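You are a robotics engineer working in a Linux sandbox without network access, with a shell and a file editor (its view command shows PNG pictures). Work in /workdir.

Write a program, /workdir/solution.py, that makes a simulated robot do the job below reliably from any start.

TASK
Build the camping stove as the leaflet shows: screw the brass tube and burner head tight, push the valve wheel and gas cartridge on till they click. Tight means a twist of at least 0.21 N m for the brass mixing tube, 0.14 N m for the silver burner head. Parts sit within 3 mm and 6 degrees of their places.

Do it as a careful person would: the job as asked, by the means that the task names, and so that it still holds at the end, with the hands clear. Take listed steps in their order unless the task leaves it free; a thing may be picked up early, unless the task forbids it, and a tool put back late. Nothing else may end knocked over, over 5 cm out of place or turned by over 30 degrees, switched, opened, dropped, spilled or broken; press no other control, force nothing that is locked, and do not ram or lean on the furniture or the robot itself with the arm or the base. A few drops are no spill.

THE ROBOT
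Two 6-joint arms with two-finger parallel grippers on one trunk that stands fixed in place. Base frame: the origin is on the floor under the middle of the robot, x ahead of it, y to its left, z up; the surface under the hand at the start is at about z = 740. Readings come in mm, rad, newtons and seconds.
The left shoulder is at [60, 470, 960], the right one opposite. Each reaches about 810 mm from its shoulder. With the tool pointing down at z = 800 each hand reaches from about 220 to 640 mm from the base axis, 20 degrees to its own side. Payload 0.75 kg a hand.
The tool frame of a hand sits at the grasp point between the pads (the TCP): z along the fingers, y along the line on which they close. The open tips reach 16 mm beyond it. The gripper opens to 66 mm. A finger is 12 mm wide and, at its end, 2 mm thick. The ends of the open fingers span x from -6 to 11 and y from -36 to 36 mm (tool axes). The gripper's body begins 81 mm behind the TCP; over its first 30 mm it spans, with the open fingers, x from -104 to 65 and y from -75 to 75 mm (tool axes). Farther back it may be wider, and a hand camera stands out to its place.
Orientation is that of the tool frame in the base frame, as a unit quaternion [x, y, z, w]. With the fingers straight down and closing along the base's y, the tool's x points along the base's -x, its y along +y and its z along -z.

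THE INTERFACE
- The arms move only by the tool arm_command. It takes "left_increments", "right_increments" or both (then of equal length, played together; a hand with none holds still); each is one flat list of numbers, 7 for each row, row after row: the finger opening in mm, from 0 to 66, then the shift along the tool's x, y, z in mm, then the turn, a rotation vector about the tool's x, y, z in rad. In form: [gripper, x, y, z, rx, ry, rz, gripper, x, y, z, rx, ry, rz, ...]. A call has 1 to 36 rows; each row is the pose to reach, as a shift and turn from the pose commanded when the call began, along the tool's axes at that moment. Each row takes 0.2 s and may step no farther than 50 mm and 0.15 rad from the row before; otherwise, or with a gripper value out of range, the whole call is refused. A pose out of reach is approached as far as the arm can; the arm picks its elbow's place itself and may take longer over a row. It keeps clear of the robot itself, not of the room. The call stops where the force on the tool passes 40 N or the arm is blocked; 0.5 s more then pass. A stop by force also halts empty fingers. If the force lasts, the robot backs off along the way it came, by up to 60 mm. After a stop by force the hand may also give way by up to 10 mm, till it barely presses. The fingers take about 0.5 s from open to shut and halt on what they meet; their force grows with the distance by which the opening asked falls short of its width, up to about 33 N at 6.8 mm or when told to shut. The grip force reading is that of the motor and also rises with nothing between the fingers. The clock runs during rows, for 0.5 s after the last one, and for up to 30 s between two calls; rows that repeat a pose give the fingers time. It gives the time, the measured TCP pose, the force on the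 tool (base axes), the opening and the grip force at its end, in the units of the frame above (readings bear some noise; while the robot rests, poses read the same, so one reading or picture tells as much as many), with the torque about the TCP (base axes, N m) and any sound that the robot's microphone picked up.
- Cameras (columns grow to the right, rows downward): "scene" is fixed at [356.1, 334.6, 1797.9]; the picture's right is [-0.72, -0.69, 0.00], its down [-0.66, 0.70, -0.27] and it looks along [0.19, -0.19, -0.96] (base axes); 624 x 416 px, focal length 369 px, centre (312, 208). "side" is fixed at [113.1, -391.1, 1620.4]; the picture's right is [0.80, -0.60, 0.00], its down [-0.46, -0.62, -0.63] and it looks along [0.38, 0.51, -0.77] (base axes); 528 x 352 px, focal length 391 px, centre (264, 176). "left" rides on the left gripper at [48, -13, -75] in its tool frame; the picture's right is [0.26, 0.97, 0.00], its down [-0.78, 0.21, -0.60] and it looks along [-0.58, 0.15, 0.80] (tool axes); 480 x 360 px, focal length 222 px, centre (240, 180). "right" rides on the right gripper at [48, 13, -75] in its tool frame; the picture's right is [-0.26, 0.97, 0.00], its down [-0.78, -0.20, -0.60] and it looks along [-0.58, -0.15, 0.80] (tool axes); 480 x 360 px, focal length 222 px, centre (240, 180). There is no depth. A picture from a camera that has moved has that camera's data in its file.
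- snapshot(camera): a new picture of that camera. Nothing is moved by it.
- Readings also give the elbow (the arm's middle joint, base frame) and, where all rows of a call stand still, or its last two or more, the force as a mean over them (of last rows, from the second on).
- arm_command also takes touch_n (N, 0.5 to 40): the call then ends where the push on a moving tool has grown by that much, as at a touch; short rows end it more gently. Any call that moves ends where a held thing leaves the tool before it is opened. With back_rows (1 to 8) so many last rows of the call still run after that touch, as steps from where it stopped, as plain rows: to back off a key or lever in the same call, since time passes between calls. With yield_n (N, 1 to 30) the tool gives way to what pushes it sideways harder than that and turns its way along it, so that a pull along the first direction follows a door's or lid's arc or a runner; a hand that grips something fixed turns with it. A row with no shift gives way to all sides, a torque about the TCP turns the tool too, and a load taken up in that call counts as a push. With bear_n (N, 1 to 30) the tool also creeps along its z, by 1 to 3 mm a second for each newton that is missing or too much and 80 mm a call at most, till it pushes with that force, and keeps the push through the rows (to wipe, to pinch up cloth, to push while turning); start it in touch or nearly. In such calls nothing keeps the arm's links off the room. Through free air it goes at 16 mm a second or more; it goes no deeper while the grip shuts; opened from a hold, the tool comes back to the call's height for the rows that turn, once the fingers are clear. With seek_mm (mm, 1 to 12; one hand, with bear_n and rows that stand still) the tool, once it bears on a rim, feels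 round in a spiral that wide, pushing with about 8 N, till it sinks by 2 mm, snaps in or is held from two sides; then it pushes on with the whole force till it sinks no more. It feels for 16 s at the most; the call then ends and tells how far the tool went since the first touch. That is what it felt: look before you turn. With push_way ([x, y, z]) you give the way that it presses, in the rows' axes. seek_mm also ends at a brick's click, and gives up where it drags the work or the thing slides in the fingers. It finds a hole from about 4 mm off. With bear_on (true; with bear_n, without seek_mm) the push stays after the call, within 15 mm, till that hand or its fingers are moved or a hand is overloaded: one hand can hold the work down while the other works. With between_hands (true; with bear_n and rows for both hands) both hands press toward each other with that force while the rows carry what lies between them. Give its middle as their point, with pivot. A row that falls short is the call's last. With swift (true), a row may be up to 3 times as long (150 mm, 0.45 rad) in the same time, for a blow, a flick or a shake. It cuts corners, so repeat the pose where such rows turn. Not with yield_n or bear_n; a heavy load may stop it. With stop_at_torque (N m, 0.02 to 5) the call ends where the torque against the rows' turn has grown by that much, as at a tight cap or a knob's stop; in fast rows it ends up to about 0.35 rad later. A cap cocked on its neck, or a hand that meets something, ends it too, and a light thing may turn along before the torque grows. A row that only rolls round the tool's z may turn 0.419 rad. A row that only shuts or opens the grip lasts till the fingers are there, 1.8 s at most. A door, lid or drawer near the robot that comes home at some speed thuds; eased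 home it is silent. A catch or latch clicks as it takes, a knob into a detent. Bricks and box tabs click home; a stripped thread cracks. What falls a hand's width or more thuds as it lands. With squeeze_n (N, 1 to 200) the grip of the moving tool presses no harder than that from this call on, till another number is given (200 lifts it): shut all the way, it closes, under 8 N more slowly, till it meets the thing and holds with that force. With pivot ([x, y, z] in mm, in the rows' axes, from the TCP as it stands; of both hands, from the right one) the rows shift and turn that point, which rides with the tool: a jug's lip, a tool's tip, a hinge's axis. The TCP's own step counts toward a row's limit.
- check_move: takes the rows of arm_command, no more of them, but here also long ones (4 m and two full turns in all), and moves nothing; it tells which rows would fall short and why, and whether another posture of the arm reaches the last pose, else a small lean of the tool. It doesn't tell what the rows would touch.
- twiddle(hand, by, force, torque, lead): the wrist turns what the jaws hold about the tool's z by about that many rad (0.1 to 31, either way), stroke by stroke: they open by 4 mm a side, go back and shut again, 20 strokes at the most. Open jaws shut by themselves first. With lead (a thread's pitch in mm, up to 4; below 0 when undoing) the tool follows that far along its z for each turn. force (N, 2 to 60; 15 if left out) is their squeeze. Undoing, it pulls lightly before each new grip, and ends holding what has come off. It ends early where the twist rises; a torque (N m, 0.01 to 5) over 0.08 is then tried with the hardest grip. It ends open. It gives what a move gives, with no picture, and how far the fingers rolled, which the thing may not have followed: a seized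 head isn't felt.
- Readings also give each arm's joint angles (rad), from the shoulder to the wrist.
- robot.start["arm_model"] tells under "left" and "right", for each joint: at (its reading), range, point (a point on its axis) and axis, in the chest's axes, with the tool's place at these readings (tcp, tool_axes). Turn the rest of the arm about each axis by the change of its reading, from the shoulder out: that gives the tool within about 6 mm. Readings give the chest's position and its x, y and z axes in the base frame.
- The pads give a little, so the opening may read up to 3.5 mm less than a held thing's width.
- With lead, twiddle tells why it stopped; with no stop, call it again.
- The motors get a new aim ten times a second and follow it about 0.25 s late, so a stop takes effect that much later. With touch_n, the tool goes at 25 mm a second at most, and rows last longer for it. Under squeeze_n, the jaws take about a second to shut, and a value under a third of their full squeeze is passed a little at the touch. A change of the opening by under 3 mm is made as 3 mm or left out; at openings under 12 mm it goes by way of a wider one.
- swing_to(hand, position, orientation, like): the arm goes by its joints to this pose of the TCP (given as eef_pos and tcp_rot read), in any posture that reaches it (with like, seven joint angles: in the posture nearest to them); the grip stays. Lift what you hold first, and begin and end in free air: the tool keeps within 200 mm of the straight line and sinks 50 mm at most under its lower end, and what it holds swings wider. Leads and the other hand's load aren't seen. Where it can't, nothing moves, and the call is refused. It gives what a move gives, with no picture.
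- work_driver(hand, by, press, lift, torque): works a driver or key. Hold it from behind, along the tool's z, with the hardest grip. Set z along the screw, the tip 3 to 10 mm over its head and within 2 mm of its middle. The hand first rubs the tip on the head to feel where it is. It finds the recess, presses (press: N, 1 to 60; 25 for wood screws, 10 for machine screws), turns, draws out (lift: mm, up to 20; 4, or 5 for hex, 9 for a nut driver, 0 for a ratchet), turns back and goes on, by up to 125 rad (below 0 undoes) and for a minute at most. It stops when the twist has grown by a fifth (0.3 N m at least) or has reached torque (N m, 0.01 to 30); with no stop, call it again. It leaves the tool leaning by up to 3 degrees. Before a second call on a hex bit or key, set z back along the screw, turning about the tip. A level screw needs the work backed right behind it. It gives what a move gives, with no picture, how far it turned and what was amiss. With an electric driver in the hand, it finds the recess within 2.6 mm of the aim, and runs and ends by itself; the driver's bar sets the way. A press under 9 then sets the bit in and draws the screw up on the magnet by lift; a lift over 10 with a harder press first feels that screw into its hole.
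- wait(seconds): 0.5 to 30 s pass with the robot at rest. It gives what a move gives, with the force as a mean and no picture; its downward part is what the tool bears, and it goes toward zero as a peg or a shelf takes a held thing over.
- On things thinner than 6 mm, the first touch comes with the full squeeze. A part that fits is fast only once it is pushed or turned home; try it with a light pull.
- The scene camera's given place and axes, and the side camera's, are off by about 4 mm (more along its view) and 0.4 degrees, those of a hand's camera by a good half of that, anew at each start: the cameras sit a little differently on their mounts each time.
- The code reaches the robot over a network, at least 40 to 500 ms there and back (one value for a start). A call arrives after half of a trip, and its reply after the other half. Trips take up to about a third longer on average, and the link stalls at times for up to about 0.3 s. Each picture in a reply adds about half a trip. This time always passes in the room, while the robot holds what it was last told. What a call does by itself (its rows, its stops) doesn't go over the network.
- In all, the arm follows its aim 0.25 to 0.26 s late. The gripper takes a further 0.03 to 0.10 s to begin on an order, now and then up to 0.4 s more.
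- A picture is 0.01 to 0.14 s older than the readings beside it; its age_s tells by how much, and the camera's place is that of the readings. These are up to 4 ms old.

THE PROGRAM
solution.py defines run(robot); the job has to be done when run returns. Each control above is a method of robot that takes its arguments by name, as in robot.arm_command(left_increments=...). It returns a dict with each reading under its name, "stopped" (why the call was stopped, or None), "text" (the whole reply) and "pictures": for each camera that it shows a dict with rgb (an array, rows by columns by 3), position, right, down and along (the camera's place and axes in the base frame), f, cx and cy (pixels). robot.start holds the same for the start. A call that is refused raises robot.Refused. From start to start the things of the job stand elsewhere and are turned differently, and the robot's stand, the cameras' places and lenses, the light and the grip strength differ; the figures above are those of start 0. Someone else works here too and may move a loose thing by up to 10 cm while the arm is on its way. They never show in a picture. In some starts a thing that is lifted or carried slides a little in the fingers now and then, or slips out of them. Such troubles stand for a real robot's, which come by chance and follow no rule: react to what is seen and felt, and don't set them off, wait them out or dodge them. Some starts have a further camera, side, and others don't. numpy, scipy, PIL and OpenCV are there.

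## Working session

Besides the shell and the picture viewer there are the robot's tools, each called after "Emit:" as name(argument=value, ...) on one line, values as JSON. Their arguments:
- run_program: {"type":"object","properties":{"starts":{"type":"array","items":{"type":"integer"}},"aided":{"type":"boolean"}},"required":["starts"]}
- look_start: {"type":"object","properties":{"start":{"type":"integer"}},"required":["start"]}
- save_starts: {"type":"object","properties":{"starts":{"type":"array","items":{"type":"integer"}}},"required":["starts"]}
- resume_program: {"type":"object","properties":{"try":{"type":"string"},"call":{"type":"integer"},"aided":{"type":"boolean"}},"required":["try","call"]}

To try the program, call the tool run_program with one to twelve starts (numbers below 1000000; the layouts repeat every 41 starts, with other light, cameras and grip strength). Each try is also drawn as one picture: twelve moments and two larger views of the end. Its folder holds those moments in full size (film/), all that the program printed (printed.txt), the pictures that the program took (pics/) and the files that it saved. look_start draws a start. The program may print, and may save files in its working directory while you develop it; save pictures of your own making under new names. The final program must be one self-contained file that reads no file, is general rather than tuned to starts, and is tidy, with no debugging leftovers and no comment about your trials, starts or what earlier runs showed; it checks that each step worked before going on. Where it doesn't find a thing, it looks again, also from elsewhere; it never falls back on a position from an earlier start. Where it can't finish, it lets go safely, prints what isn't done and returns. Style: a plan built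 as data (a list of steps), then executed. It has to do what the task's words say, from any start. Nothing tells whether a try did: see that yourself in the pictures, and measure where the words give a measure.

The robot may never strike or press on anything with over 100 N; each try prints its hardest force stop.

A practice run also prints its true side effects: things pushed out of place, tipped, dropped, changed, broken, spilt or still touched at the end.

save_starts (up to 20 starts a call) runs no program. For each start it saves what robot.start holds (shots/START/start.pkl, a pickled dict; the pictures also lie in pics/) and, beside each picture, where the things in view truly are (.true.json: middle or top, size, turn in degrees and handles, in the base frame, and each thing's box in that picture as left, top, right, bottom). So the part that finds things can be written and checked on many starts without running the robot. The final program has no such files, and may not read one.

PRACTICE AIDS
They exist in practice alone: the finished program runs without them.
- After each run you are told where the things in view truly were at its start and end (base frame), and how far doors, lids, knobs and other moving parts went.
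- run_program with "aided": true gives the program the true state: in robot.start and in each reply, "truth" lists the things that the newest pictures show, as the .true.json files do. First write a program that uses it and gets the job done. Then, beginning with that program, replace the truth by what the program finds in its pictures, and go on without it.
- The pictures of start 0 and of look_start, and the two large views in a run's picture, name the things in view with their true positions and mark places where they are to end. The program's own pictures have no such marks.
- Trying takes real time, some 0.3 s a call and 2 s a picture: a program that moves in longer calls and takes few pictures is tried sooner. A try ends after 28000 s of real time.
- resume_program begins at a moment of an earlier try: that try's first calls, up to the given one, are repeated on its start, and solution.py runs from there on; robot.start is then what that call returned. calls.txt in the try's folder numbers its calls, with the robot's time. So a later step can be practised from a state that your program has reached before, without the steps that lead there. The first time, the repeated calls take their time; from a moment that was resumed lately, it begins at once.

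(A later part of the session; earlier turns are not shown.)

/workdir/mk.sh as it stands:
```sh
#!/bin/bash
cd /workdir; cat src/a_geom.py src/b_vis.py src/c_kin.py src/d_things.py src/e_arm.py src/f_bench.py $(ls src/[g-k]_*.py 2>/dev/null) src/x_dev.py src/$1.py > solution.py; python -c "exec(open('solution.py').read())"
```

```bash
cd /workdir && cat src/e_arm.py src/x_dev.py
```

```text
# ---------------------------------------------------------------- one arm
DOWN = pose(R=np.diag([-1.0, 1.0, -1.0]))


class Trouble(Exception):
    """Something went wrong that calls for another attempt."""


class Stopped(Trouble):
    """A move was cut short."""


class Arm:
    """An arm that learns how its readings err and how far its joints lag behind their commands.

    error holds the joints' offsets (6), their give under the arm's weight (2), the shift of the
    board (3), the camera's seat (6), and what is left in the present posture (6).
    """

    LASTING = np.r_[[0.015, 0.02, 0.02, 0.03, 0.035, 0.03], 0.002, 0.004, 8, 8, 6, 1.3, 1.0, 2.5, [0.003] * 3]
    PASSING = np.r_[[0.35] * 3, [0.002] * 3]
    BANDS = np.array([2.7, 14, 5.5, 2.5, 4.5, 3.5]) * 1e-3  # friction holds a joint within these
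    SCATTER = np.array([1.1, 1.8, 2.3, 2.2, 3.2, 2.0]) * 1e-3  # and this is how evenly it lands
    STIFFNESS = np.array([80, 265, 227, 10, 37, 10.4])  # N m for each rad by which a joint is held back
    SAG = 0.0024  # rad for each N m of the arm's own weight

    def __init__(self, robot, side):
        self.robot, self.side, self.reply = robot, side, robot.start
        self.chain = Chain(robot.start, side)
        self.aim = self.q = self.read()
        self.mount = inv(self.chain.tool(self.q)) @ Picture(robot.start["pictures"][side]).given
        self.parking = self.chain.solve(shift(290, 490 * np.sign(self.chain.shoulder[1]), 1040) @ DOWN)
        self.board = np.eye(4)
        self.opening, self.squeeze = 66.0, 200
        self.held, self.least_gap = None, 0.0
        self.heard, self.haste = "", 1.0
        self.error = np.zeros(23)
        self.cov = np.diag(np.r_[self.LASTING, self.PASSING] ** 2)
        self.lag = np.c_[np.zeros(6), self.BANDS]
        self.lag_cov = np.array([np.diag([0.007, 0.25 * band]) ** 2 for band in self.BANDS])
        self.way = np.zeros(6)

    def reading(self, name):
        return np.array(self.reply[f"{self.side}_{name}"])

    @property
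    def gap(self):
        return float(self.reading("finger_gap"))

    def read(self):
        """The joint angles, refined by the more finely given position."""
        q = self.reading("joint angles")[Chain.USED]
        J, miss = self.chain.jacobian(q)[:3], self.reading("eef_pos") - self.chain.tool(q)[:3, 3]
        return q + J.T @ np.linalg.solve(J @ J.T + 1e4 * np.eye(3), miss)

    # Where the hand truly is, in the board's frame.
    def offsets(self, q, error):
        return error[:6] + np.r_[0, error[6:8] * self.chain.torques(q), 0, 0, 0]

    def tool(self, q=None, error=None):
        q, error = self.q if q is None else q, self.error if error is None else error
        T = self.chain.tool(q + self.offsets(q, error))
        return inv(self.board) @ shift(*error[8:11]) @ T @ nudge(error[17:])

    def seat(self, error=None):
        return self.mount @ nudge((self.error if error is None else error)[11:17])

    def camera(self, error=None):
        return self.tool(error=error) @ self.seat(error)

    def viewing(self, point, heading, tilt, distance, row):
        """The tool's pose in which the camera sees a point from that far, in that row of its picture."""
        R = rot(EZ * heading) @ rot(EY * -tilt) @ DOWN[:3, :3]
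        return pose(point - R @ put(self.seat(), unit([0, (row - 180) / 222, 1]) * distance), R)

    def bearing(self, point):
        """The direction in which a point lies from the shoulder."""
        x, y, _ = point - put(inv(self.board), self.chain.shoulder)
        return np.arctan2(y, x)

    def distance(self, point):
        """How far a point is from the shoulder."""
        return np.linalg.norm(put(self.board, point) - self.chain.shoulder)

    def solve(self, T, near=None):
        """The readings at which the tool has the pose T, or None where the arm can't take it."""
        goal = shift(*-self.error[8:11]) @ self.board @ T @ inv(nudge(self.error[17:]))
        if self.chain.stretch(goal) > 603:
            return None
        q = self.chain.solve(goal, near)
        q = q - self.offsets(q, self.error)
        inside = (q > self.chain.low + 0.04).all() and (q < self.chain.high - 0.04).all()
        return q if inside and abs(q[4]) > 0.12 else None

    def expect(self):
        """How the board, as the camera sees it, shifts with the errors."""
        here = self.camera()
        steps = 1e-5 * np.eye(23)
        return np.array([gap(inv(here), inv(self.camera(self.error + d))) for d in steps]).T / 1e-5

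    def learn(self, fit, J):
        gain = self.cov @ J.T @ fit.stiffness
        self.error = self.error + gain @ fit.x
        self.cov = self.cov - gain @ (fit.prior - fit.cov) @ gain.T

    def unsettle(self, distance):
        """Allows for the board having slid and turned by about so many mm."""
        self.cov[[0, 8, 9], [0, 8, 9]] += (distance * np.array([0.002, 1.2, 1.2])) ** 2

    # Moving.
    def give(self, q, force, point):
        """By how much the joints give way when a point of the tool exerts a force."""
        J, lever = self.chain.jacobian(q), self.chain.tool(q)[:3, :3] @ point
        return (J[:3].T @ force + J[3:].T @ np.cross(lever, force)) / 1000 / self.STIFFNESS

    def holding(self, q):
        """The command that would hold the arm and its load in a posture, if it had no friction."""
        aim = q + self.lag[:, 0] - self.SAG * np.r_[0, self.chain.torques(q), 0, 0, 0]
        if self.held:
            aim += self.give(q, WEIGHTS.get(self.held.shape, 0) * EZ, put(self.held.rest, self.held.shape.ball[0]))
        return aim

    def begin(self):
        """Goes to the parking posture, and has it commanded outright, so that all later steps count from it."""
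        self.follow([self.parking])
        T = self.chain.tool(self.parking)
        with suppress(self.robot.Refused):
            self.note(self.robot.swing_to(hand=self.side, position=T[:3, 3].tolist(),
                                          orientation=Rotation.from_matrix(T[:3, :3]).as_quat().tolist(),
                                          like=np.insert(self.parking, 2, 0).tolist()))
            self.aim, self.lag[:, 0] = self.parking, 0

    def note(self, reply):
        """Takes in new readings."""
        self.reply, before = reply, self.q
        self.q = self.read()
        self.heard += str(reply.get("heard") or "")
        keep = np.r_[np.ones(17), np.full(6, np.exp(-np.abs(self.q - before).sum()))]
        self.error = self.error * keep
        self.cov = self.cov * np.outer(keep, keep) + np.diag((1 - keep ** 2) * np.r_[self.LASTING, self.PASSING] ** 2)

    def send(self, aims, **options):
        """Commands these joint angles, one row each."""
        for first in range(0, len(aims), 30):
            part, origin = aims[first:first + 30], self.chain.tool(self.aim)
            rows = [float(v) for q in part for v in (self.opening, *gap(origin, self.chain.tool(q)))]
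            try:
                self.note(self.robot.arm_command(**{f"{self.side}_increments": rows}, **options))
            except self.robot.Refused as refusal:
                raise Trouble(f"a move of the {self.side} hand was refused: {refusal}") from None
            self.aim = part[-1]
            stopped, short = self.reply["stopped"], "out of reach" in self.reply["text"]
            if stopped or short:
                self.aim = self.q if stopped else self.holding(self.q) + self.way * self.lag[:, 1]
                self.haste = max(0.25, self.haste * (0.6 if "force" in str(stopped) else 1))
                self.way = np.zeros(6)
                self.lag_cov[:, 0, 0] += 0.005 ** 2
            if self.held and (self.gap < self.least_gap or "left the tool" in str(stopped)):
                thing, self.held = self.held, None
                thing.lose()
                raise Trouble(f"the {thing.name} slipped out of the {self.side} hand")
            if stopped or short:
                raise Stopped(f"the {self.side} hand was stopped: {stopped or 'out of reach'}")

    def follow(self, path, pace=1.0, free=True):
        """Goes through these readings. Each joint's command leads by the lag that is expected."""
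        path = np.array([self.q, *path])
        poses = [self.chain.tool(q) for q in path]
        steps = np.array([gap(A, B) for A, B in zip(poses, poses[1:])])
        reach = np.abs(np.diff(path, axis=0))
        cost = np.maximum(np.linalg.norm(steps[:, :3], axis=1) / 30, np.linalg.norm(steps[:, 3:], axis=1) / 0.11)
        cost = np.maximum(cost, np.maximum(reach[:, :3].sum(1) / 0.07, reach[:, 3:].sum(1) / 0.13))
        # In a stretched arm, friction reads as a great force, and more so at speed.
        limit = self.haste * np.clip([(602 - self.chain.stretch(T)) / 55 for T in poses[1:]], 0.25, 1)
        clock = np.r_[0, np.cumsum(cost / np.minimum(pace, limit))]
        ticks = [clock[-1]]
        for step in np.minimum(1, 0.2 * 1.6 ** np.minimum(np.arange(999), 9)):
            if ticks[0] - step <= 0:
                break
            ticks.insert(0, ticks[0] - step)
        aims, last, at, moved = [], self.aim, self.q, np.zeros(6, bool)
        aim = last.clip(*(self.holding(self.q) + side * np.abs(self.lag[:, 1]) for side in (-1, 1)))
        for t in ticks:
            q = np.array([np.interp(t, clock, column) for column in path.T])
            go = np.abs(q - at) > 0.0008
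            go |= moved & ((q - at) * self.way > 0)
            self.way = np.where(go, np.sign(q - at), self.way)
            aim = np.where(go, self.holding(q) + self.way * self.lag[:, 1], aim)
            aims += self.between(last, aim)
            last, at, moved = aim, np.where(go, q, at), moved | go
        travel = reach.sum(0)
        self.send(aims + [aim])
        if free:
            miss = aim - self.holding(self.q) - self.way * self.lag[:, 1]
            for j in np.flatnonzero(moved):
                h, P = np.array([1, self.way[j]]), self.lag_cov[j]
                P += np.diag([0.002 ** 2 * min(travel.sum(), 2) + 0.0004 ** 2, (0.03 * self.BANDS[j]) ** 2])
                gain = P @ h / (h @ P @ h + (self.SCATTER[j] + 0.01 * min(travel[j], 0.1)) ** 2)
                self.lag[j] += gain * miss[j]
                P -= np.outer(gain, h @ P)

    def between(self, a, b):
        """Rows from a to b that are short enough."""
        step = gap(self.chain.tool(a), self.chain.tool(b))
        n = int(max(np.linalg.norm(step[:3]) / 47, np.linalg.norm(step[3:]) / 0.14)) + 1
        return [a + (b - a) * (k + 1) / n for k in range(n)]

    def line(self, T, start=None):
        """The readings along a straight way of the tool to T, and whether the arm gets all the way."""
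        q = self.q if start is None else start
        A = self.tool(q)
        step = gap(A, T)
        n = int(max(np.linalg.norm(step[:3]) / 8, np.linalg.norm(step[3:]) / 0.05)) + 1
        path = []
        for k in range(n):
            q = self.solve(A @ nudge(step * (k + 1) / n), q)
            if q is None:
                break
            path.append(q)
        return path, len(path) == n

    def glide(self, T, partly=False, **options):
        """Moves the tool straight to T, or, if partly will do, as far as it gets."""
        path, whole = self.line(T)
        if not (whole or partly):
            raise Trouble(f"the {self.side} hand can't reach that far")
        if path:
            self.follow(path, **options)

    def haul(self):
        """Lifts a heavy load and draws it in, if the arm is stretched.

        There the frictions of shoulder and elbow read as a force that stops the arm, unless they
        cancel: so the two take turns, each while the other goes back a little.
        """
        for _ in range(10):
            T, q, path = self.chain.tool(self.q), self.q, []
            if self.chain.stretch(T) < 545:
                break
            rise = max(10, 90 - put(self.held.T, self.held.shape.skin)[:, 2].min())
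            for step in [(0, -0.004)] + [(-rise / 580 / 4, 0)] * 4 + [(0.004, 0)] + [(0, 0.045)] * 4:
                wrist = self.chain.frames(q + np.r_[0, step, 0, 0, 0])[4][:3, 3]
                q = self.chain.solve(pose(wrist + self.chain.hand * T[:3, 2], T[:3, :3]), q)
                path.append(q)
            with suppress(Stopped):
                self.follow(path, pace=0.5, free=False)
            NOTE("  haul", self.reading("wrist_force"), self.tool()[:3, 3], self.chain.stretch(self.chain.tool(self.q)))

    def relax(self):
        """Commands the posture that the arm has come to, so that it no longer presses."""
        aim = self.holding(self.q)
        self.send(list(np.linspace(self.aim, aim, int(np.abs(aim - self.aim).max() / 0.03) + 2)[1:]))
        self.way = np.zeros(6)

    def bear(self, q, force, point):
        """Commands the joints so far beyond the posture q that a point of the tool exerts this force.

        The robot takes an arm for blocked if it trails too far, which limits the force; tells whether it did.
        """
        give = self.give(q, force, point)
        lead = give + give.clip(-self.lag[:, 1], self.lag[:, 1])
        trail = np.linalg.norm(gap(self.chain.tool(self.q), self.chain.tool(self.holding(q) + lead))[:3])
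        aim = self.holding(q) + lead * min(1, 75 / trail)
        rows = max(3, int(np.abs(aim - self.aim).max() / 0.015))
        self.send([*np.linspace(self.aim, aim, rows + 1)[1:], aim, aim])
        return trail > 75

    def trim(self, goal, lead, slack):
        """The readings that best bring the frame lead (in the tool) to goal, and the present misfit.

        Each joint that moves adds its scatter, so only those are used that are worth it.
        """
        here = self.tool() @ lead
        miss = gap(here, goal) / slack
        J = np.array([gap(here, self.tool(self.q + d) @ lead) / slack for d in 1e-5 * np.eye(6)]).T / 1e-5
        noise = (J ** 2).sum(0) * self.SCATTER ** 2
        best = miss @ miss, np.zeros(6)
        for used in itertools.product((0, 1), repeat=6):
            A = J * used
            step = np.linalg.solve(A.T @ A + np.eye(6) / 0.05 ** 2, A.T @ miss)
            cost = ((miss - J @ step) ** 2).sum() + 0.6 * noise @ used
            best = min(best, (cost, step), key=lambda pair: pair[0])
        return self.q + best[1], miss @ miss

    def settle(self, goal, lead=np.eye(4), slack=(0.7, 0.7, 0.9), tries=4):
        """Corrects the posture till the frame lead is about within slack (mm, its own axes) of goal."""
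        for _ in range(tries):
            q, misfit = self.trim(goal, lead, np.r_[slack, [0.015] * 3])
            if misfit < 2 or np.abs(q - self.q).max() < 0.0008:
                break
            self.follow([q])
        if np.linalg.norm(gap(self.tool() @ lead, goal)[:3]) > 9:
            raise Trouble(f"the {self.side} hand doesn't get to where it should")

    def grip(self, opening, squeeze=200):
        """Opens or shuts the fingers; they press no harder than squeeze (N)."""
        self.opening = float(opening)
        self.send([self.aim] * 4, **({} if squeeze == self.squeeze else {"squeeze_n": squeeze}))
        self.squeeze = squeeze


import pickle, time, traceback, builtins
_NF=[]
def say(*a):
    if not _NF: _NF.append(open('notes.txt','w'))
    builtins.print(*a,file=_NF[0],flush=True)
LOG=[]; VERB=[1]; TAG=['']; BENCH=[None]; CLOCK=dict(calls=0.,pics=0.)
np.set_printoptions(precision=2,suppress=True,linewidth=170)
def TRACE(tag,arm,fit):
    say(f'  {arm.side[0] if arm else "-"} {tag} n{fit.count} sup{fit.support:.2f} z{fit.surprise:.1f}',np.r_[fit.x[:3],fit.x[3:]/DEG] if tag!='look' else (lambda g:np.r_[g[:3],g[3:]/DEG])(gap(inv(fit.start),inv(fit.T))),f'#{len(LOG)-hasattr(fit.picture,"rec")}')
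    p=fit.picture; B=BENCH[0]
    if not hasattr(p,'rec'):
        p.rec=dict(rgb=p.rgb,f=p.f,fits=[],tag=TAG[0],given=p.given,t=now(),side=None); LOG.append(p.rec)
    if arm: p.rec.update(side=arm.side,q=arm.q,gap=arm.gap,cam=arm.camera(),tool=arm.tool(),otool=B.other(arm).tool(),ogap=B.other(arm).gap,things={n:t.T for n,t in B.things.items()},error=arm.error)
    p.rec['fits'].append((tag,fit.T,fit.linear(*fit.visible())[0].astype(np.float32) if fit.count>0 else np.zeros((0,2)),fit.support))
def now(): return max(x.reply["time_s"] for x in BENCH[0].arms)
def NOTE(*a):
    if a[0]=='STEP': TAG[0]=a[1]; checkpoint(WORKER[0],a[1].replace(' ',''))
    say(f'[{now():.0f}]',*[np.round(x,2) if isinstance(x,float) else x for x in a])
def PEEK(W,arm,what):
    if TAG[0]!='cartridge': return
    B=W.bench; p=B.picture(arm.side); t=B.things['cartridge']; b=B.things['body']; seat=Seat(b,*PLAN[-1].seat)
    f=B.fit(arm,p,t,cov=spread(2,3,2,3,2,.01)); g=B.fit(arm,p,b,cov=spread(1,1,2,2,1,1)); TRACE('peek',arm,f); TRACE('peekbody',arm,g)
    NOTE('peek',what,'can',gap(seat.T,arm.camera()@f.T)[:5]*[1,1,1,57,57],'body',gap(np.eye(4),arm.camera()@g.T)*[1,1,1,57,57,57],'gap',arm.gap,arm.reading('gripper_force'),'tool',arm.tool()[:3,3])
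class Counted:
    def __init__(s,r): s._r=r; s.n=0; s.start=r.start; s.Refused=r.Refused
    def __getattr__(s,k):
        f=getattr(s._r,k)
        def g(*a,**kw):
            t=time.monotonic(); out=f(*a,**kw); s.n+=1; CLOCK['pics' if k=='snapshot' else 'calls']+=time.monotonic()-t
            o=[l for l in out.get('text','').split('\n') if not l.startswith(('left_','right_','chest','time')) and 'joints allow' not in l and 'stops so far' not in l and l.strip()] if k!='snapshot' else []
            if o: say(f'  !! call {s.n} {k} t={out.get("time_s")}',o)
            return out
        return g
def _ids(): return {k:v for k,v in globals().items() if isinstance(v,(Shape,type))}
DONE=set(); WORKER=[None]
def checkpoint(W,name):
    while name in DONE: name+='+'
    DONE.add(name); ids={id(v):k for k,v in _ids().items()}; ids[id(W.robot)]='ROBOT'
    class P(pickle.Pickler):
        def persistent_id(s,o): return ids.get(id(o))
    P(open(f'ck_{name}.pkl','wb')).dump((W,W.robot.n)); say('CHECKPOINT',name,'call',W.robot.n)
def resume(robot,run,name):
    import glob
    ids=_ids(); ids['ROBOT']=robot
    class U(pickle.Unpickler):
        def persistent_load(s,k): return ids[k]
    W,n=U(open(glob.glob(f'/workdir/runs/{run}*/ck_{name}.pkl')[0],'rb')).load(); robot.n=n; BENCH[0]=W.bench; WORKER[0]=W
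    return W
_init=Carrier.__init__
def _i(s,r): _init(s,r); BENCH[0]=s.bench; WORKER[0]=s
Carrier.__init__=_i
final_run=run
def run(robot):
    R=Counted(robot); t0=time.monotonic()
    try: main(R)
    except Exception as e: say(traceback.format_exc()); print('CRASH',repr(e)[:200])
    pickle.dump(LOG,open('log.pkl','wb'))
    say('real',time.monotonic()-t0,'cpu',time.process_time(),CLOCK,'calls',R.n,'pics',len(LOG))
```

```bash
cd /workdir && sed -n 1,270p src/i_skill.py
```

```text
# ---------------------------------------------------------------- taking and carrying
STAGE = np.array([350.0, 0, 930])  # where one hand shows a part to the other, in the base frame


class Carrier:
    """Takes parts, passes them on and sets them down."""

    def __init__(self, robot):
        self.robot, self.bench = robot, Bench(robot)
        self.things, self.planner, self.finder = self.bench.things, Planner(self.bench), Finder(self.bench)

    def hover(self, arm, T, near=None):
        """Takes a hand through free air to a pose, in a posture like near."""
        if arm.held and arm.held.shape is CARTRIDGE:
            arm.haul()
        q = arm.solve(T, near)
        try:
            if q is None:
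                raise Trouble(f"the {arm.side} hand can't reach that far")
            self.bench.travel(arm, q)
        except Trouble:
            self.planner.awkward += [(arm, near)] * (near is not None)
            raise

    def pick(self, thing, way):
        """Takes a part in the planned way: from where it stands, or from the other hand."""
        arm, giver, out = way.arm, thing.holder, way_out(thing)
        if giver is arm:
            return
        self.seize(thing, way)
        if giver:
            self.withdraw(giver, SORTS[thing.shape].opening)
            self.bench.park(giver)
        elif SORTS[thing.shape].flat:  # straight out from between its neighbours
            arm.glide(pose(3 * out) @ arm.tool(), partly=True, pace=0.4, free=False)
        elif thing.shape is not CARTRIDGE or arm.chain.stretch(arm.chain.tool(arm.q)) < 545:
            arm.glide(pose(out) @ arm.tool(), pace=0.4, free=False)
        NOTE("lifted", thing.T[2, 3], arm.gap)

    def seize(self, thing, way):
        """Shuts a hand on a part."""
        arm, bench, sort, giver = way.arm, self.bench, SORTS[thing.shape], thing.holder
        thing.relabel(way.turn)
        if not giver:
            bench.park(bench.other(arm))
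        arm.opening = sort.opening
        self.hover(arm, thing.T @ way.grasp @ shift(z=-45), way.q)
        for back in (12, 0) if sort.flat else (20, 8, 0):
            picture = bench.look(arm)
            # A plate shows only its edge from here; the fingers will set it straight.
            if not sort.flat and not bench.measure(arm, picture, thing, sort.doubt, least=0.35):
                thing.lose()
                raise Trouble(f"the {thing.name} isn't where it was")
            arm.glide(thing.T @ way.grasp @ shift(z=-back), pace=0.5)
        arm.settle(thing.T @ way.grasp)
        arm.grip(0)
        NOTE("pick", arm.side, thing.name, "gap", arm.gap, "off", gap(thing.T @ way.grasp, arm.tool()) * [1, 1, 1, 57, 57, 57])
        arm.least_gap = max(0.25, sort.width - 4.5)
        if not arm.least_gap < arm.gap < sort.width + 2:
            if not giver:
                thing.lose()
            raise Trouble(f"the fingers shut to {arm.gap:.0f} mm on the {thing.name}")
        self.take(arm, thing)

    def take(self, arm, thing):
        """Notes that the hand holds a part, which the fingers have centred and set straight."""
        rest = inv(arm.tool()) @ thing.T
        held = put(inv(rest), PADS) * [SORTS[thing.shape].flat, 0, 1]
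        at = put(rest, held) * [1, 0, 1]
        rest = pose(R=rot(np.cross(rest[:3, 1] * np.sign(rest[1, 1]), EY))) @ rest
        rest[:3, 3] += at - put(rest, held)
        thing.bearer, thing.rest, thing.misses, arm.held = arm, rest, [], thing
        thing.cov = self.in_hand(thing, 0.6, 0.8)

    def in_hand(self, thing, slide, swing):
        """The doubt about a held part that may slide (mm) and swing (degrees) between the pads."""
        return carried(spread(slide, 0.2, slide, 0.3, swing, 0.3), pose(-PADS) @ thing.rest)

    def check_hold(self, arm, picture, slide=1.2):
        """Sees how the held part sits in the fingers: about as it did, or slid. A plate shows only its edge."""
        thing = arm.held
        doubts = [(0.3, 0.4)] if SORTS[thing.shape].flat else [(slide, 2.5), (4, 7)]
        self.bench.measure(arm, picture, thing, *[self.in_hand(thing, *doubt) for doubt in doubts], least=0.33)

    def show(self, thing):
        """Holds a plate up for the other hand's camera, which sees its face, and so how it sits in the fingers."""
        bench, arm = self.bench, thing.holder
        other, point = bench.other(arm), put(inv(arm.board), STAGE)
        tool = pose(point) @ turn(EZ, arm.bearing(point)) @ turn(EY, -0.75) @ DOWN @ shift(z=-25)
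        self.hover(arm, tool @ turn(EZ, 0.55 * np.sign(other.chain.shoulder[1])))
        bench.look(arm)
        other.opening = 66.0
        self.hover(other, other.viewing(point, other.bearing(point), 0.65, 205, 140))
        picture, across = bench.look(other), spread(0.8, 0.8, 0.8, 0.4, 0.4, 0.4)
        doubts = [thing.cov + self.in_hand(thing, slide, 2.5 * slide) for slide in (0.5, 1.5, 5)]
        fit = max((bench.fit(other, picture, thing, cov=doubt + 2 * across) for doubt in doubts), key=lambda fit: fit.merit)
        TRACE("shown", other, fit)
        if fit.support > 0.45:
            doubt = min(doubts, key=lambda d: fit.x @ np.linalg.solve(d + across, fit.x) + np.linalg.slogdet(d + across)[1])
            gain = doubt @ np.linalg.inv(doubt + across + fit.cov)
            NOTE("  shown", [d is doubt for d in doubts].index(True), gain @ fit.x * [1, 1, 1, 57, 57, 57])
            thing.rest, thing.cov = thing.rest @ nudge(gain @ fit.x), doubt - gain @ doubt
            if doubt is not doubts[0]:
                thing.misses = []
        bench.park(other)

    def withdraw(self, arm, opening):
        """Opens the hand and backs it away."""
        arm.held, before = None, arm.gap
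        arm.relax()
        arm.grip(opening)
        PEEK(self, arm, "open")
        tool = arm.tool()
        if arm.gap - before < 4:  # the fingers barely clear the part
            arm.glide(tool @ shift(z=-9), partly=True, pace=0.2, free=False)
            PEEK(self, arm, "9")
            arm.glide(tool @ shift(z=-18), partly=True, pace=0.2, free=False)
            PEEK(self, arm, "18")
        arm.glide(tool @ shift(z=-45), partly=True, pace=0.5, free=False)

    def let_go(self, thing, bearer, cov, T):
        arm = thing.holder
        thing.lay(bearer, cov, T)
        self.withdraw(arm, SORTS[thing.shape].opening)

    def set_down(self, thing, way):
        """Stands the held part on the board."""
        arm = way.arm
        self.hover(arm, pose(LIFT) @ way.T @ inv(thing.rest), way.q)
        self.check_hold(arm, self.bench.look(arm))
        arm.glide(shift(z=5) @ way.T @ inv(thing.rest), pace=0.5)
        for depth in (3, 6, 9):
            arm.glide(shift(z=-depth) @ way.T @ inv(thing.rest), pace=0.25, free=False)
            if thing.T[2, 3] - way.T[2, 3] > 2 - depth:
                break
        NOTE("set down", thing.name, gap(way.T, thing.T))
        if thing.T[2, 3] - way.T[2, 3] > 6 and not SORTS[thing.shape].flat:
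            self.planner.blocked.append((way.T[:3, 3], 90))
            raise Trouble(f"the {thing.name} doesn't come down on the board")
        self.let_go(thing, None, spread(2, 2, 0.2, 0.2, 0.2, 2), pose([*thing.T[:2, 3], way.T[2, 3]], way.T[:3, :3]))

    def pass_on(self, thing, giving, taking):
        """Hands a part from one hand to the other."""
        self.hover(giving.arm, giving.T @ inv(thing.rest), giving.q)
        self.check_hold(giving.arm, self.bench.look(giving.arm))
        self.pick(thing, taking)

    def fetch(self, thing, seat):
        """Gets a part into a hand that can bring it to its seat; gives the way to hold it there."""
        planner, flat = self.planner, SORTS[thing.shape].flat
        sets = planner.options(thing, seat.T, seat.out)
        for way in sets.values():
            way.cost += 2.5 * (flat and blind(way.grasp))
        for patience in (3, 50, 50, 50, 50):
            if flat and thing.holder:
                self.show(thing)
            takes = planner.takes(thing)
            if not takes or not sets:
                break
            cost, take, way = planner.direct(takes, planner.carries(thing, seat.T, seat.out) if thing.holder else sets)
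            if cost > patience + easiest(takes) + easiest(sets):
                relay, first, stop = (planner.meeting if flat else planner.halt)(thing, takes, sets)
                NOTE("relay", relay, "direct", cost)
                if relay + 1 < cost:
                    self.pick(thing, first)
                    if flat:
                        self.pass_on(thing, *stop)
                    else:
                        self.set_down(thing, stop)
                    continue
            if not take:
                break
            NOTE("direct", cost, "stretch", way.arm.chain.stretch(way.arm.chain.tool(way.q)), "tilt", np.arccos(-way.grasp[2, 2]) / DEG, "lean", way.lean[0, 2] / DEG)
            if thing.holder:
                return way
            self.pick(thing, take)
        raise Trouble(f"no hand can bring the {thing.name} to its place")


# ---------------------------------------------------------------- fitting parts together
NESTED = spread(0.7, 0.7, 0.4, 0.15, 0.15, 0.5)
JOLTED = spread(2, 2, 2, 2.5, 1, 1.5)


class Seat:
    """Where a part belongs on its bearer. It meets the rim that high (mm along z), and is inside below that.

    coaxing lists the moves that lead it over the rim: to a depth (with a turn), or with a force.
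    """

    def __init__(self, bearer, rest, rim, inside, coaxing):
        self.bearer, self.rest, self.rim, self.inside, self.coaxing = bearer, rest, rim, inside, coaxing
        self.lift, self.lean = LIFT * (1 - self.T[2, 2]), np.eye(4)
        self.out = self.T[:3, 2] * (rim + 8) + self.lift

    @property
    def T(self):
        return self.bearer.T @ self.rest

    def at(self, spot, height, angle=0.0):
        """The pose of a part on its way in: at a spot beside the axis, at a height, turned by an angle."""
        return self.T @ shift(*spot, height) @ turn(EZ, angle) @ self.lean

    def contains(self, thing, reach=None):
        return np.linalg.norm(gap(self.T, thing.T)[:3]) < (reach or self.rim)

    def holds(self, off, lenience):
        """Whether a part that is off its seat by this shift and turn counts as sitting right.

        A plate has the play to lean by about 5 degrees, across or along its plane; both at once are too much.
        """
        lean = np.abs(off[3:5]) / DEG
        return (np.abs(off[:3]) < lenience * np.array([2.5, 2.5, 2.0])).all() and lean.max() < 7.5 * lenience \
            and np.hypot(*lean.clip(0, 5.3)) < 4.6 + 1.4 * lenience


class Fitter(Carrier):
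    """Leads parts into their seats and brings them home."""

    def sight(self, arm, seat):
        """Looks where the stove is; gives the picture."""
        bench = self.bench
        picture = bench.look(arm)
        bench.measure(arm, picture, self.things["body"], NESTED, JOLTED, least=0.4)
        if seat.bearer.shape is DISH:
            bench.measure(arm, picture, seat.bearer, spread(0.2, 0.2, 0.1, 0.1, 0.1, 0.5), least=0.4)
        return picture

    def toward(self, thing, seat, aim, height, angle=0.0, **options):
        """Brings the held part to a spot beside its seat's axis; gives where it is then."""
        thing.holder.glide(seat.at(aim, height, angle) @ inv(thing.rest), partly=True, **options)
        NOTE("  toward", aim, height, "->", gap(seat.T, thing.T) * [1, 1, 1, 57, 57, 57], thing.holder.reading("wrist_force"))
        return gap(seat.T, thing.T)[:3]

    def push(self, thing, seat, force):
        """Pushes the held part along its seat's axis with a force; gives where it is then.

        A level part is pushed high up and held down, lest it prise the stove up.
        """
        arm, at, level = thing.holder, gap(seat.T, thing.T), 1 - seat.T[2, 2]
        q = arm.solve(seat.at(at[:2] / 2, at[2] - 1) @ inv(thing.rest), arm.q)
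        point = put(inv(arm.tool()), thing.T[:3, 3] + 50 * level * EZ)
        arm.bear(arm.q if q is None else q, -force * seat.T[:3, 2] - 3 * level * EZ, point)
        NOTE("  push", force, "->", gap(seat.T, thing.T) * [1, 1, 1, 57, 57, 57], arm.reading("wrist_force"))
        return gap(seat.T, thing.T)[:3]

    def gate(self, thing, way, seat):
        """The tool's pose from which the held part goes straight toward its seat; as far out as is easy."""
        arm = way.arm
        for far in (60, 45, 30, 16):
            T = pose(seat.lift) @ seat.at((0, 0), seat.rim + far) @ inv(thing.rest)
            q = arm.solve(T, way.q)
            if q is not None and self.planner.strain(arm, q) < self.planner.strain(arm, way.q) + 1 \
                    and self.bench.clearance(arm, q, load=(thing.shape, thing.rest)) > 7:
                break
        return T

    def likeliest(self, thing):
        """Where the seat's axis most likely lies, given the spots at which the part has stood on the rim."""
        spots, play = lattice((-6, 6), (-6, 6), 0, 0.25)[..., :2], np.array([1.7 if SORTS[thing.shape].flat else 1.2, 1.2])
        odds = (1 + ((spots / play) ** 2).sum(2)) ** -2
        for at in thing.misses:
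            odds *= 1 - 0.65 * np.exp(-(((spots - at) / play) ** 4).sum(2))
        return spots.reshape(-1, 2)[cv2.GaussianBlur(odds, (0, 0), 3.5).argmax()]

    def insert(self, thing, way, seat):
        """Leads the held part into its seat. Where it stands on the rim, the next likeliest spot is tried."""
        arm, flat, drift = way.arm, SORTS[thing.shape].flat, np.zeros(2)
```

```bash
cd /workdir && sed -n 270,520p src/i_skill.py
```

```text
        arm, flat, drift = way.arm, SORTS[thing.shape].flat, np.zeros(2)
        thing.relabel(inv(way.turn))
        seat.lean = way.lean
        self.hover(arm, self.gate(thing, way, seat), way.q)
        self.check_hold(arm, self.sight(arm, seat))
        self.toward(thing, seat, drift, seat.rim + 10, pace=0.4)
        for n in range(2 if flat else 8):
            aim, stops = self.likeliest(thing), []
            self.toward(thing, seat, aim - drift, seat.rim + 5, pace=0.3)
            self.check_hold(arm, self.sight(arm, seat), 0.4 if n else 1.2)
            arm.settle(seat.at(aim - drift, seat.rim + 3), thing.rest, slack=(0.6, 0.45, 1.5))
            NOTE("  try", n, aim, drift, gap(seat.T, thing.T)[:3])
            for kind, amount, angle in seat.coaxing:
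                if kind == "depth":
                    stops.append(self.toward(thing, seat, aim - drift, seat.rim - amount, angle, pace=0.2, free=False))
                else:
                    stops.append(self.push(thing, seat, amount))
                if stops[-1][2] < seat.inside:
                    # A plate may have gone down beside its socket.
                    if not flat or abs(stops[-1][1]) < 2.7:
                        return
                    break
            thing.misses += [at[:2] for at in stops]
            drift = (drift + 0.4 * (stops[0][:2] - aim).clip(-2, 2)).clip(-2, 2)
            arm.relax()
            self.toward(thing, seat, stops[0][:2] / (1 + flat), seat.rim + 11, pace=0.4, free=False)
            if flat and abs(stops[-1][2] - seat.rim) > 2.5:  # it has moved in the fingers
                break
        raise Trouble(f"the {thing.name} doesn't go into its seat")

    def hold(self, thing):
        """Sees to it that a hand holds a part where it is."""
        if not thing.holder:
            ways = self.planner.options(thing, thing.T, 0 * LIFT).values()
            if not ways:
                raise Trouble(f"no hand gets at the {thing.name}")
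            way = min(ways, key=lambda way: way.cost)
            self.seize(thing, way)
            thing.relabel(inv(way.turn))
            self.bench.listen()

    def leave(self, thing, seat):
        """Lets go of a part in its seat, and sees that it stays there; if in doubt, from other sides too."""
        arm = thing.holder
        self.let_go(thing, seat.bearer, SORTS[thing.shape].doubt, seat.T)
        found = [self.seat_fit(arm, self.sight(arm, seat), thing, seat)]
        if found[0] is None or not seat.holds(found[0], 1.5):
            found = self.look_round(arm, {thing: seat})[thing]
        if not self.judge(thing, seat, found):
            raise Trouble(f"the {thing.name} doesn't sit right")

    def seat_fit(self, arm, picture, thing, seat):
        """How far a part is off its seat by a picture, or None; a plate has the play to lean to either side."""
        pivot, flat = shift(z=4), SORTS[thing.shape].flat
        doubt = carried(spread(0.6, 0.4, 1 if flat else 2.5, 1.5, 4, 1.0), inv(pivot))
        fits = [self.bench.fit(arm, picture, thing, seat.T @ pivot @ turn(EX, lean * DEG) @ inv(pivot), doubt)
                for lean in ((-4.5, 0, 4.5) if flat else (0,))]
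        fit = max(fits, key=lambda fit: fit.support)
        TRACE(thing.name, arm, fit)
        NOTE("seated", thing.name, gap(seat.T, arm.camera() @ fit.T) * [1, 1, 1, 57, 57, 57], np.sqrt(np.diag(fit.cov)[[2, 4]]) * [1, 57], fit.support)
        return gap(seat.T, arm.camera() @ fit.T) if fit.support > 0.42 and fit.count > 20 else None

    def look_round(self, arm, seats):
        """Looks at some parts in their seats from above and from two sides; gives what each view tells of each."""
        bench, found = self.bench, {thing: [] for thing in seats}
        point = np.mean([seat.T[:3, 3] for seat in seats.values()], 0) + [0, 0, 30]
        bench.park(bench.other(arm))
        arm.opening = 66.0
        for heading, tilt in ((0.8, 0.2), (0, -0.4), (-0.8, 0.2)):
            if bench.visit(arm, point, heading, tilt, 190):
                picture = self.sight(arm, next(iter(seats.values())))
                for thing, seat in seats.items():
                    found[thing].append(self.seat_fit(arm, picture, thing, seat))
        return found

    def judge(self, thing, seat, found):
        """Notes where a part is by some views, and tells whether it sits right."""
        seen = [off for off in found if off is not None]
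        if not seen:
            thing.lose()
            return False
        off = np.median(seen, 0)
        thing.lay(seat.bearer, spread(0.4, 0.4, 0.4, 1, 1, 0.5), seat.T @ nudge(off))
        NOTE("judged", thing.name, off * [1, 1, 1, 57, 57, 57], len(seen))
        return seat.holds(off, 1 if len(seen) > 1 else 1.5)

    def lay_in(self, thing, seat):
        """Lets a part down to the floor of its seat, and sets it straight there."""
        self.hold(thing)
        if SORTS[thing.shape].flat:
            for depth in (1, 3):
                if self.toward(thing, seat, gap(seat.T, thing.T)[:2] / 3, -depth, pace=0.2, free=False)[2] < 2:
                    break
        else:
            self.push(thing, seat, 5)
        self.leave(thing, seat)

    def screw_on(self, thing, seat, thread, twist, least):
        """Stands a part on its thread and screws it down, if possible to twist, and at least to least (N m)."""
        if thing.holder:
            self.push(thing, seat, 5)
            self.let_go(thing, seat.bearer, spread(0.3, 0.3, 1, 0.3, 0.3, 0.01), seat.T @ shift(z=thread))
        reached = self.screw(thing, seat, twist)
        NOTE("most", reached)
        if reached < least:
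            raise Trouble(f"the {thing.name} has only come to {reached:.2f} N m")
        thing.lay(seat.bearer, FIRM, seat.T)

    def swing(self, arm, axis, tool, start, end, **options):
        """Takes the tool round the z axis of a frame, between two angles from its pose tool."""
        q, path = arm.q, []
        for angle in np.linspace(start, end, int(abs(end - start) / 0.05) + 2)[1:]:
            q = arm.solve(axis @ turn(EZ, angle) @ inv(axis) @ tool, q)
            if q is None:
                break
            path.append(q)
        if path:
            arm.follow(path, **options)

    def twist(self, arm):
        """The twist that the hand puts on an upright part: the torque on its last joint, less the friction."""
        along = arm.chain.tool(arm.q)[:3, 2]
        torques = [arm.reading("moment") @ along]
        while abs(np.mean(torques)) > 0.15 + 0.025 * len(torques) and len(torques) < 6:
            arm.note(self.robot.wait(seconds=0.5))
            torques.append(arm.reading("moment") @ along)
        return (np.mean(torques) * np.sign(along[2]) - 0.04) / abs(along[2])

    def screw(self, thing, seat, goal):
        """Turns a part that stands on its thread, stroke by stroke, till the twist is goal; gives the most that it was."""
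        sort, bench = SORTS[thing.shape], self.bench
        _, way, span = self.planner.stroke(thing)
        if way is None:
            raise Trouble(f"no hand can turn the {thing.name}")
        arm, most, spent = way.arm, 0.0, 0.0
        NOTE("stroke", arm.side, span, "tilt", np.arccos(-way.grasp[2, 2]) / DEG, way.q)
        bench.park(bench.other(arm))
        arm.opening = sort.opening
        self.hover(arm, way.T @ way.grasp @ shift(z=-15), way.q)
        for _ in range(int(45 / span)):
            if not bench.measure(arm, self.sight(arm, seat), thing, spread(0.2, 0.2, 1, 0.3, 0.3, 0.01), least=0.33):
                thing.lose()
                raise Trouble(f"the {thing.name} isn't on its thread")
            height, axis = gap(seat.T, thing.T)[2], pose(thing.T[:3, 3])
            tool = axis @ way.turn @ way.grasp
            arm.glide(tool, pace=0.4)
            arm.settle(tool)
            arm.grip(0)
            angle = twist = 0.0
            while angle < span and most < goal:
                step = min(1.0 if height > 3 else 0.15 if twist > 0.09 else 0.35, span - angle + 1e-6)
                self.swing(arm, axis, shift(z=-3 if height > 1.5 else -1) @ tool, -angle, -angle - step, pace=0.6, free=False)
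                angle, twist = angle + step, self.twist(arm)
                NOTE("   turn", angle, "h", height, "twist", twist, "lag", (arm.aim - arm.q - arm.lag[:, 0])[5] * 1e3, gap(axis @ turn(EZ, -angle) @ inv(axis) @ tool, arm.tool())[:3], arm.reading("wrist_force"))
                spent += step * (twist > 0.12)
                if height < 2.8 or spent > 1.5:
                    most = max(most, twist)
            arm.relax()
            arm.grip(sort.opening)
            if most >= goal or spent > 3:
                break
            self.swing(arm, axis, shift(z=1) @ tool, -angle, 0)
        self.withdraw(arm, sort.opening)
        return most

    def click_on(self, thing, seat):
        """Leaves the wheel on its stem and pushes it home."""
        if thing.holder:
            self.toward(thing, seat, (0, 0), -1, pace=0.2, free=False)
            self.let_go(thing, seat.bearer, FIRM, seat.T)
        if not self.bench.snapped():
            self.thumb(thing, seat)
        if not self.bench.snapped():
            raise Trouble(f"the {thing.name} doesn't click")
        thing.lay(seat.bearer, FIRM, seat.T)
        self.bed(seat)

    def thumb(self, thing, seat):
        """Pushes on the wheel's top with shut fingers till it snaps.

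        The stove gives way till its gas socket rests on the board, and is eased back afterward.
        """
        way = min(self.planner.options(thing, thing.T, 0 * LIFT).values(), key=lambda way: way.cost, default=None)
        if way is None:
            raise Trouble(f"no hand can push the {thing.name}")
        arm, R, hinge = way.arm, (way.T @ way.grasp)[:3, :3], seat.bearer.T @ shift(0, -50, 4)
        tip = np.array([3.2 - np.clip(30 * R[2, 0], -5.7, 5.7), 0, 17])

        def touching(lean, depth):
            top = put(hinge @ turn(EX, lean * DEG) @ inv(hinge) @ thing.T, (0, 0, 16.85 - depth))
            return pose(top - R @ tip, R)

        self.bench.park(self.bench.other(arm))
        arm.opening = SORTS[thing.shape].opening
        self.hover(arm, touching(0, -25), way.q)
        if not self.bench.measure(arm, self.sight(arm, seat), thing, spread(0.5, 0.5, 1.5, 0.5, 0.5, 0.01), least=0.3):
            thing.lose()
            raise Trouble(f"the {thing.name} isn't on its stem")
        arm.grip(0)
        arm.glide(touching(0, -5), pace=0.4)
        arm.settle(touching(0, -5))
        with suppress(Stopped):
            for lean in (0, 3, 6, 9):
                arm.glide(touching(lean, 2), pace=0.2, free=False)
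            q = arm.q
            for force in range(12, 40, 3):
                if not self.bench.snapped():
                    arm.bear(q, rot(EX * 5 * DEG) @ -EZ * force, tip)
                    NOTE("  thumb", force, gap(arm.tool(q), arm.tool())[:3], arm.reading("wrist_force"))
        arm.relax()
        for lean, depth in ((6, -1), (3, -1), (0, -1), (0, -30)):
            arm.glide(touching(lean, depth), pace=0.2 if depth > -5 else 0.5, free=False)

    def bed(self, seat):
        """Sees that the stove has come down level in its nest; if it has stuck, presses on the dish's far side."""
        bench, arm, body = self.bench, self.bench.left, seat.bearer
        bench.park(bench.right)
        arm.opening = 66.0
        bench.visit(arm, np.array([0, 10, 30]), -0.4, 0.2, 200)
        bench.measure(arm, bench.look(arm), body, JOLTED, least=0.4)
        NOTE("bed", gap(np.eye(4), body.T) * [1, 1, 1, 57, 57, 57])
        if body.T[2, 1] > 1.3 * DEG:
            spot = put(body.T, (0, 46, 53))
            tools = (pinch(spot, -tilt * DEG, arm.bearing(spot)) for tilt in range(0, 41, 10))
            tool = min(tools, key=lambda T: self.planner.strain(arm, arm.solve(shift(z=-10) @ T)))
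            arm.opening = 0.0
            self.hover(arm, shift(z=30) @ tool)
            with suppress(Stopped):
                for height in (4, -8, -16):
                    arm.glide(shift(z=height) @ tool, pace=0.3, free=height > 0)
                    NOTE("  press", height, arm.tool()[:3, 3] - tool[:3, 3], arm.reading("wrist_force"))
            arm.relax()
            arm.glide(shift(z=30) @ tool, pace=0.4, free=False)
            raise Trouble("the stove had stuck aslant in its nest")

    def plug_in(self, thing, seat):
        """Pushes the cartridge till it snaps home, and lays it on the board."""
        again = not thing.holder
        self.hold(thing)
        with suppress(Stopped):
            for force in range(8, 39, 2):
                if self.bench.snapped() or self.push(thing, seat, force)[2] < -6:
                    break
        if not (again or self.bench.snapped()):
            raise Trouble(f"the {thing.name} doesn't click")
        PEEK(self, thing.holder, "snapped")
        self.push(thing, seat, 3)
        PEEK(self, thing.holder, "eased")
        self.leave(thing, seat)
```

```bash
cd /workdir && cat src/j_plan.py; cat mk2.sh
```

```text
# ---------------------------------------------------------------- the job
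# Ways to coax a part over its seat's rim: (to a depth in mm, or with a force in N; amount; turn in rad).
STRAIGHT = [("depth", 6, 0), ("depth", 9, 0), ("force", 7, 0)]
GENTLE = [("depth", 6, 0), ("depth", 9, 0)]
TURNING = [("depth", 6, 0), ("depth", 9, -0.12), ("depth", 10, 0.12), ("depth", 10, 0), ("force", 14, 0)]
LEVEL = [("depth", 3, 0), ("force", 3, 0), ("force", 6, 0), ("force", 9, 0)]

# The leaflet's steps: the part, what bears it, its seat (pose, rim, inside, coaxing), and how it is brought home.
Step = namedtuple("Step", "part bearer seat finish options", defaults=[{}])
PLAN = [
    Step("dish", "body", (shift(z=38.44) @ turn(EZ, np.pi / 2), 10.8, 2.5, STRAIGHT), Fitter.lay_in),
    Step("tube", "body", (shift(z=50.44), 12.3, 6.5, TURNING), Fitter.screw_on, dict(thread=3.7, twist=0.26, least=0.16)),
    # The head sits on the tube, so its twist goes through the tube's thread, too.
    Step("head", "body", (shift(z=76.4), 9, 6.9, TURNING), Fitter.screw_on, dict(thread=5.5, twist=0.3, least=0.26)),
    Step("wheel", "body", (shift(0, -94.1, 52.6), 9.9, 6, TURNING), Fitter.click_on),
    *[Step(f"pot arm {k + 1}", "dish", (ARM_MOUTHS[j] @ shift(z=-11), 11, 6.3, GENTLE), Fitter.lay_in)
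      for k, j in enumerate((2, 0, 1))],
    *[Step(f"petal {k + 1}", "dish", (PETAL_MOUTHS[j] @ shift(z=-10), 10, 5.3, GENTLE), Fitter.lay_in)
      for k, j in enumerate((3, 2, 1, 0, 4, 5))],
    Step("cartridge", "body", (shift(0, -116.6, 33) @ turn(EX, np.pi / 2), 8.3, 6.2, LEVEL), Fitter.plug_in),
]


class Builder(Fitter):
    """Gets ready, carries out the steps, and deals with what goes wrong."""

    def prepare(self):
        bench = self.bench
        for arm in bench.arms:
            arm.begin()
        self.finder.find_board()
        self.finder.survey()
        for arm in (bench.right, bench.left):
            self.attempt(lambda: self.calibrate(arm))
        for thing in self.things.values():
            thing.landmark = thing.shape is BOARD
            if thing.shape in (PETAL, POT_ARM):
                thing.rest = pose(thing.rest[:3, 3])
        if bench.left.board[0, 3] > 490:
            first = self.finder.cameras[self.finder.fixed[0]]
            self.attempt(lambda: self.draw_near(first))
        for step in PLAN[1:4]:
            with suppress(Trouble):
                self.finder.locate(self.things[step.part])
        self.attempt(self.make_room, PLAN[0])

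    def calibrate(self, arm):
        """Looks at the stove and the racks from several sides, to learn how the readings err."""
        bench, seen = self.bench, 0
        bench.park(bench.other(arm))
        point = np.array([0, 50 if arm is bench.left else -30, 20])
        for heading, distance in ((0, 340), (1.0, 300), (-1.0, 290), (0, 230), (1.9, 260), (-1.9, 260), (-0.5, 200)):
            seen += bench.visit(arm, point, heading, 0.1, distance) and bench.look(arm).located
        if seen < 3:
            raise Trouble(f"the {arm.side} hand doesn't recognise the stove")

    def draw_near(self, first):
        """Swings a far board toward the robot by a rack, till the hands reach the stove's far side.

        first is where the scene camera was at first in the board's frame; the stove goes 44 mm.
        """
        bench, arm, camera = self.bench, self.bench.left, self.finder.fixed[0]
        tool, corner = pinch(ARM_RACKS[-1][:3, 3] + 5.5 * EZ, -0.6, -np.pi / 2), shift(165, -500)
        bench.park(bench.right)
        arm.opening = 44.0
        self.hover(arm, tool @ shift(z=-75))
        for back in (20, 0):
            bench.look(arm)
            arm.glide(tool @ shift(z=-back), pace=0.5)
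        arm.settle(tool)
        arm.grip(0)
        if not 22 < arm.gap < 30:
            raise Trouble("the fingers haven't got the board's rack")
        force, middle = 3.0, np.array([0, -34, 0])
        try:
            while force < 25:
                picture, now = self.finder.overview(camera, slid=4)
                left = 44.5 - np.linalg.norm(put(first @ inv(now), middle) - middle)
                NOTE("pull", force, left, gap(inv(first), inv(now)) * [1, 1, 1, 57, 57, 57], gap(tool, arm.tool()) * [1, 1, 1, 57, 57, 57], arm.reading("wrist_force"))
                before = arm.tool()[:3, 3]
                if left < 2 or np.linalg.norm(before - tool[:3, 3]) > 85:
                    break
                lever, start, step = before - corner[:3, 3], tool[:3, 3] - corner[:3, 3], min(8, 1.3 * left)
                angle = np.arctan2(np.cross(start, lever)[2], start @ lever) + step / np.linalg.norm(lever)
                q = arm.solve(corner @ turn(EZ, angle) @ inv(corner) @ tool, arm.q)
                if q is None:
                    break
                arm.bear(q, force * unit(np.cross(EZ, lever)) - 3 * EZ, PADS)
                force += 2.4 * (1 - np.linalg.norm(arm.tool()[:3, 3] - before) / step)
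            arm.relax()
            arm.grip(44)
        finally:
            picture, now = self.finder.overview(camera, slid=4)
            bench.shift_board(picture.given @ inv(now))
            self.finder.cameras = {camera: now}
            for hand in bench.arms:
                hand.unsettle(2)
        arm.glide(arm.tool() @ shift(z=-75), pace=0.5, free=False)

    def seat(self, step):
        return Seat(self.things[step.bearer], *step.seat)

    def move_aside(self, step, spot):
        """Stands a step's part elsewhere, well away from a spot."""
        planner, thing, seat = self.planner, self.things[step.part], self.seat(step)
        planner.blocked.append((spot, 125))
        _, take, stop = planner.halt(thing, planner.takes(thing), planner.options(thing, seat.T, seat.out))
        planner.blocked.pop()
        NOTE("aside", thing.name, _, stop and stop.T[:2, 3])
        if take:
            self.pick(thing, take)
            self.set_down(thing, stop)
        elif thing.holder:
            raise Trouble(f"there is nowhere to stand the {thing.name}")

    def make_room(self):
        """Moves small parts that the growing stove would bar the way to, or that lie where the dish changes hands."""
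        planner, dish, seat = self.planner, self.things["dish"], self.seat(PLAN[0])
        small, built = {self.things[step.part]: step for step in PLAN[1:4]}, {dish: seat.T}
        for thing, step in sorted(small.items(), key=lambda item: not item[0].holder):
            with self.bench.supposing(built):
                later = easiest(planner.takes(thing))
            if thing.holder or not thing.lost and later > min(easiest(planner.takes(thing)) + 3, 20):
                self.move_aside(step, np.zeros(3))
            built[thing] = self.seat(step).T
        sets, halt = planner.options(dish, seat.T, seat.out), planner.spots[0]
        for thing in sorted(small, key=lambda thing: np.linalg.norm(thing.spot - halt)):
            takes = planner.takes(dish)
            if not takes or thing.lost or planner.direct(takes, sets)[0] < 4 or planner.halt(dish, takes, sets)[0] < 15:
                break
            self.move_aside(small[thing], halt)

    def carry_out(self, step):
        thing, seat = self.things[step.part], self.seat(step)
        NOTE("STEP", step.part)
        reach = seat.inside if step.finish is Fitter.lay_in else seat.rim
        if thing.lost or not (SORTS[thing.shape].flat or thing.holder or seat.contains(thing)):
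            self.finder.locate(thing)
        if thing.holder or not seat.contains(thing, reach):
            way = self.fetch(thing, seat)
            self.bench.listen()
            self.insert(thing, way, seat)
        step.finish(self, thing, seat, **step.options)

    def review(self):
        """Looks over the parts that only stand in their sockets; gives the steps that have come undone."""
        NOTE("STEP", "review")
        steps = {self.things[step.part]: step for step in PLAN if step.bearer == "dish"}
        seats = {thing: self.seat(step) for thing, step in steps.items()}
        found = self.look_round(min(self.bench.arms, key=lambda arm: arm.distance(np.zeros(3))), seats)
        return [step for thing, step in steps.items() if not self.judge(thing, seats[thing], found[thing])]

    def attempt(self, action, step=None):
        """Does something, with several attempts if need be."""
        for more in reversed(range(7)):
            try:
                return action()
            except Trouble as trouble:
                NOTE("TROUBLE", trouble)
                if not more:
                    raise
                print(f"Trying again: {trouble}.")
                self.back_off(step)

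    def back_off(self, step):
        """Takes the hands out of the work; what is held stays held."""
        bench = self.bench
        for arm in sorted(bench.arms, key=lambda arm: arm.held is not None):
            with suppress(Trouble):
                if arm.held:
                    seat = self.seat(step)
                    out = seat.T[:3, 2] if seat.contains(arm.held, seat.rim + 20) else EZ
                    arm.relax()
                    arm.glide(pose(out * (50 if SORTS[arm.held.shape].flat else 25)) @ arm.tool(),
                              partly=True, pace=0.4, free=False)
                elif bench.clearance(arm, arm.q) < 15:
                    self.withdraw(arm, min(66, max(arm.opening, arm.gap + 18)))

    def clear_away(self):
        """Puts down what is still held and takes the hands away."""
        for arm in self.bench.arms:
            thing = arm.held
            for T in itertools.islice(self.planner.free_spots(thing), 30) if thing else ():
                for way in self.planner.carries(thing, T @ SORTS[thing.shape].rests[0], LIFT).values():
                    with suppress(Trouble):
                        self.set_down(thing, way)
                if not arm.held:
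                    break
            with suppress(Trouble):
                self.bench.park(arm)


def run(robot):
    builder, steps = Builder(robot), list(PLAN)
    try:
        builder.prepare()
        for _ in range(3):
            if steps:
                while steps:
                    builder.attempt(lambda: builder.carry_out(steps[0]), steps[0])
                    steps.pop(0)
                steps = builder.attempt(builder.review)
    except Trouble as trouble:
        print(f"Stopping: {trouble}.")
        builder.back_off(steps[0] if steps else None)
    builder.clear_away()
    print(f"Not done: {', '.join(step.part for step in steps)}." if steps else "The stove is built.")
#!/bin/bash
export OMP_NUM_THREADS=1; k=0
for n in "$@"; do k=$((k+1)); mkdir -p v/m$k; (cd v/m$k; ln -sf ../../shots ../../solution.py .; python ../../mock.py $n; grep -E "route|TROUBLE|Error|line" notes.txt | cut -c1-150 | head -24) > v/o$k.txt 2>&1 & done; wait; for j in $(seq $k); do cat v/o$j.txt; done
```

```bash
cd /workdir && ./mk.sh e14 && time ./mk2.sh 23 30 2>&1 | cut -c1-170 | head -60
```

```text
The stove is built.
start 23 calls 447 pics 135 robot s 1382 cpu 68
[917] route 0 13
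[933] route 9 0
Trying again: the cartridge doesn't click.
Trying again: the cartridge doesn't click.
The stove is built.
start 30 calls 409 pics 130 robot s 1258 cpu 79
[342] route 1 10
[1176] TROUBLE the cartridge doesn't click
[1189] TROUBLE the cartridge doesn't click
real	1m18.951s
user	2m26.006s
sys	0m0.103s
```

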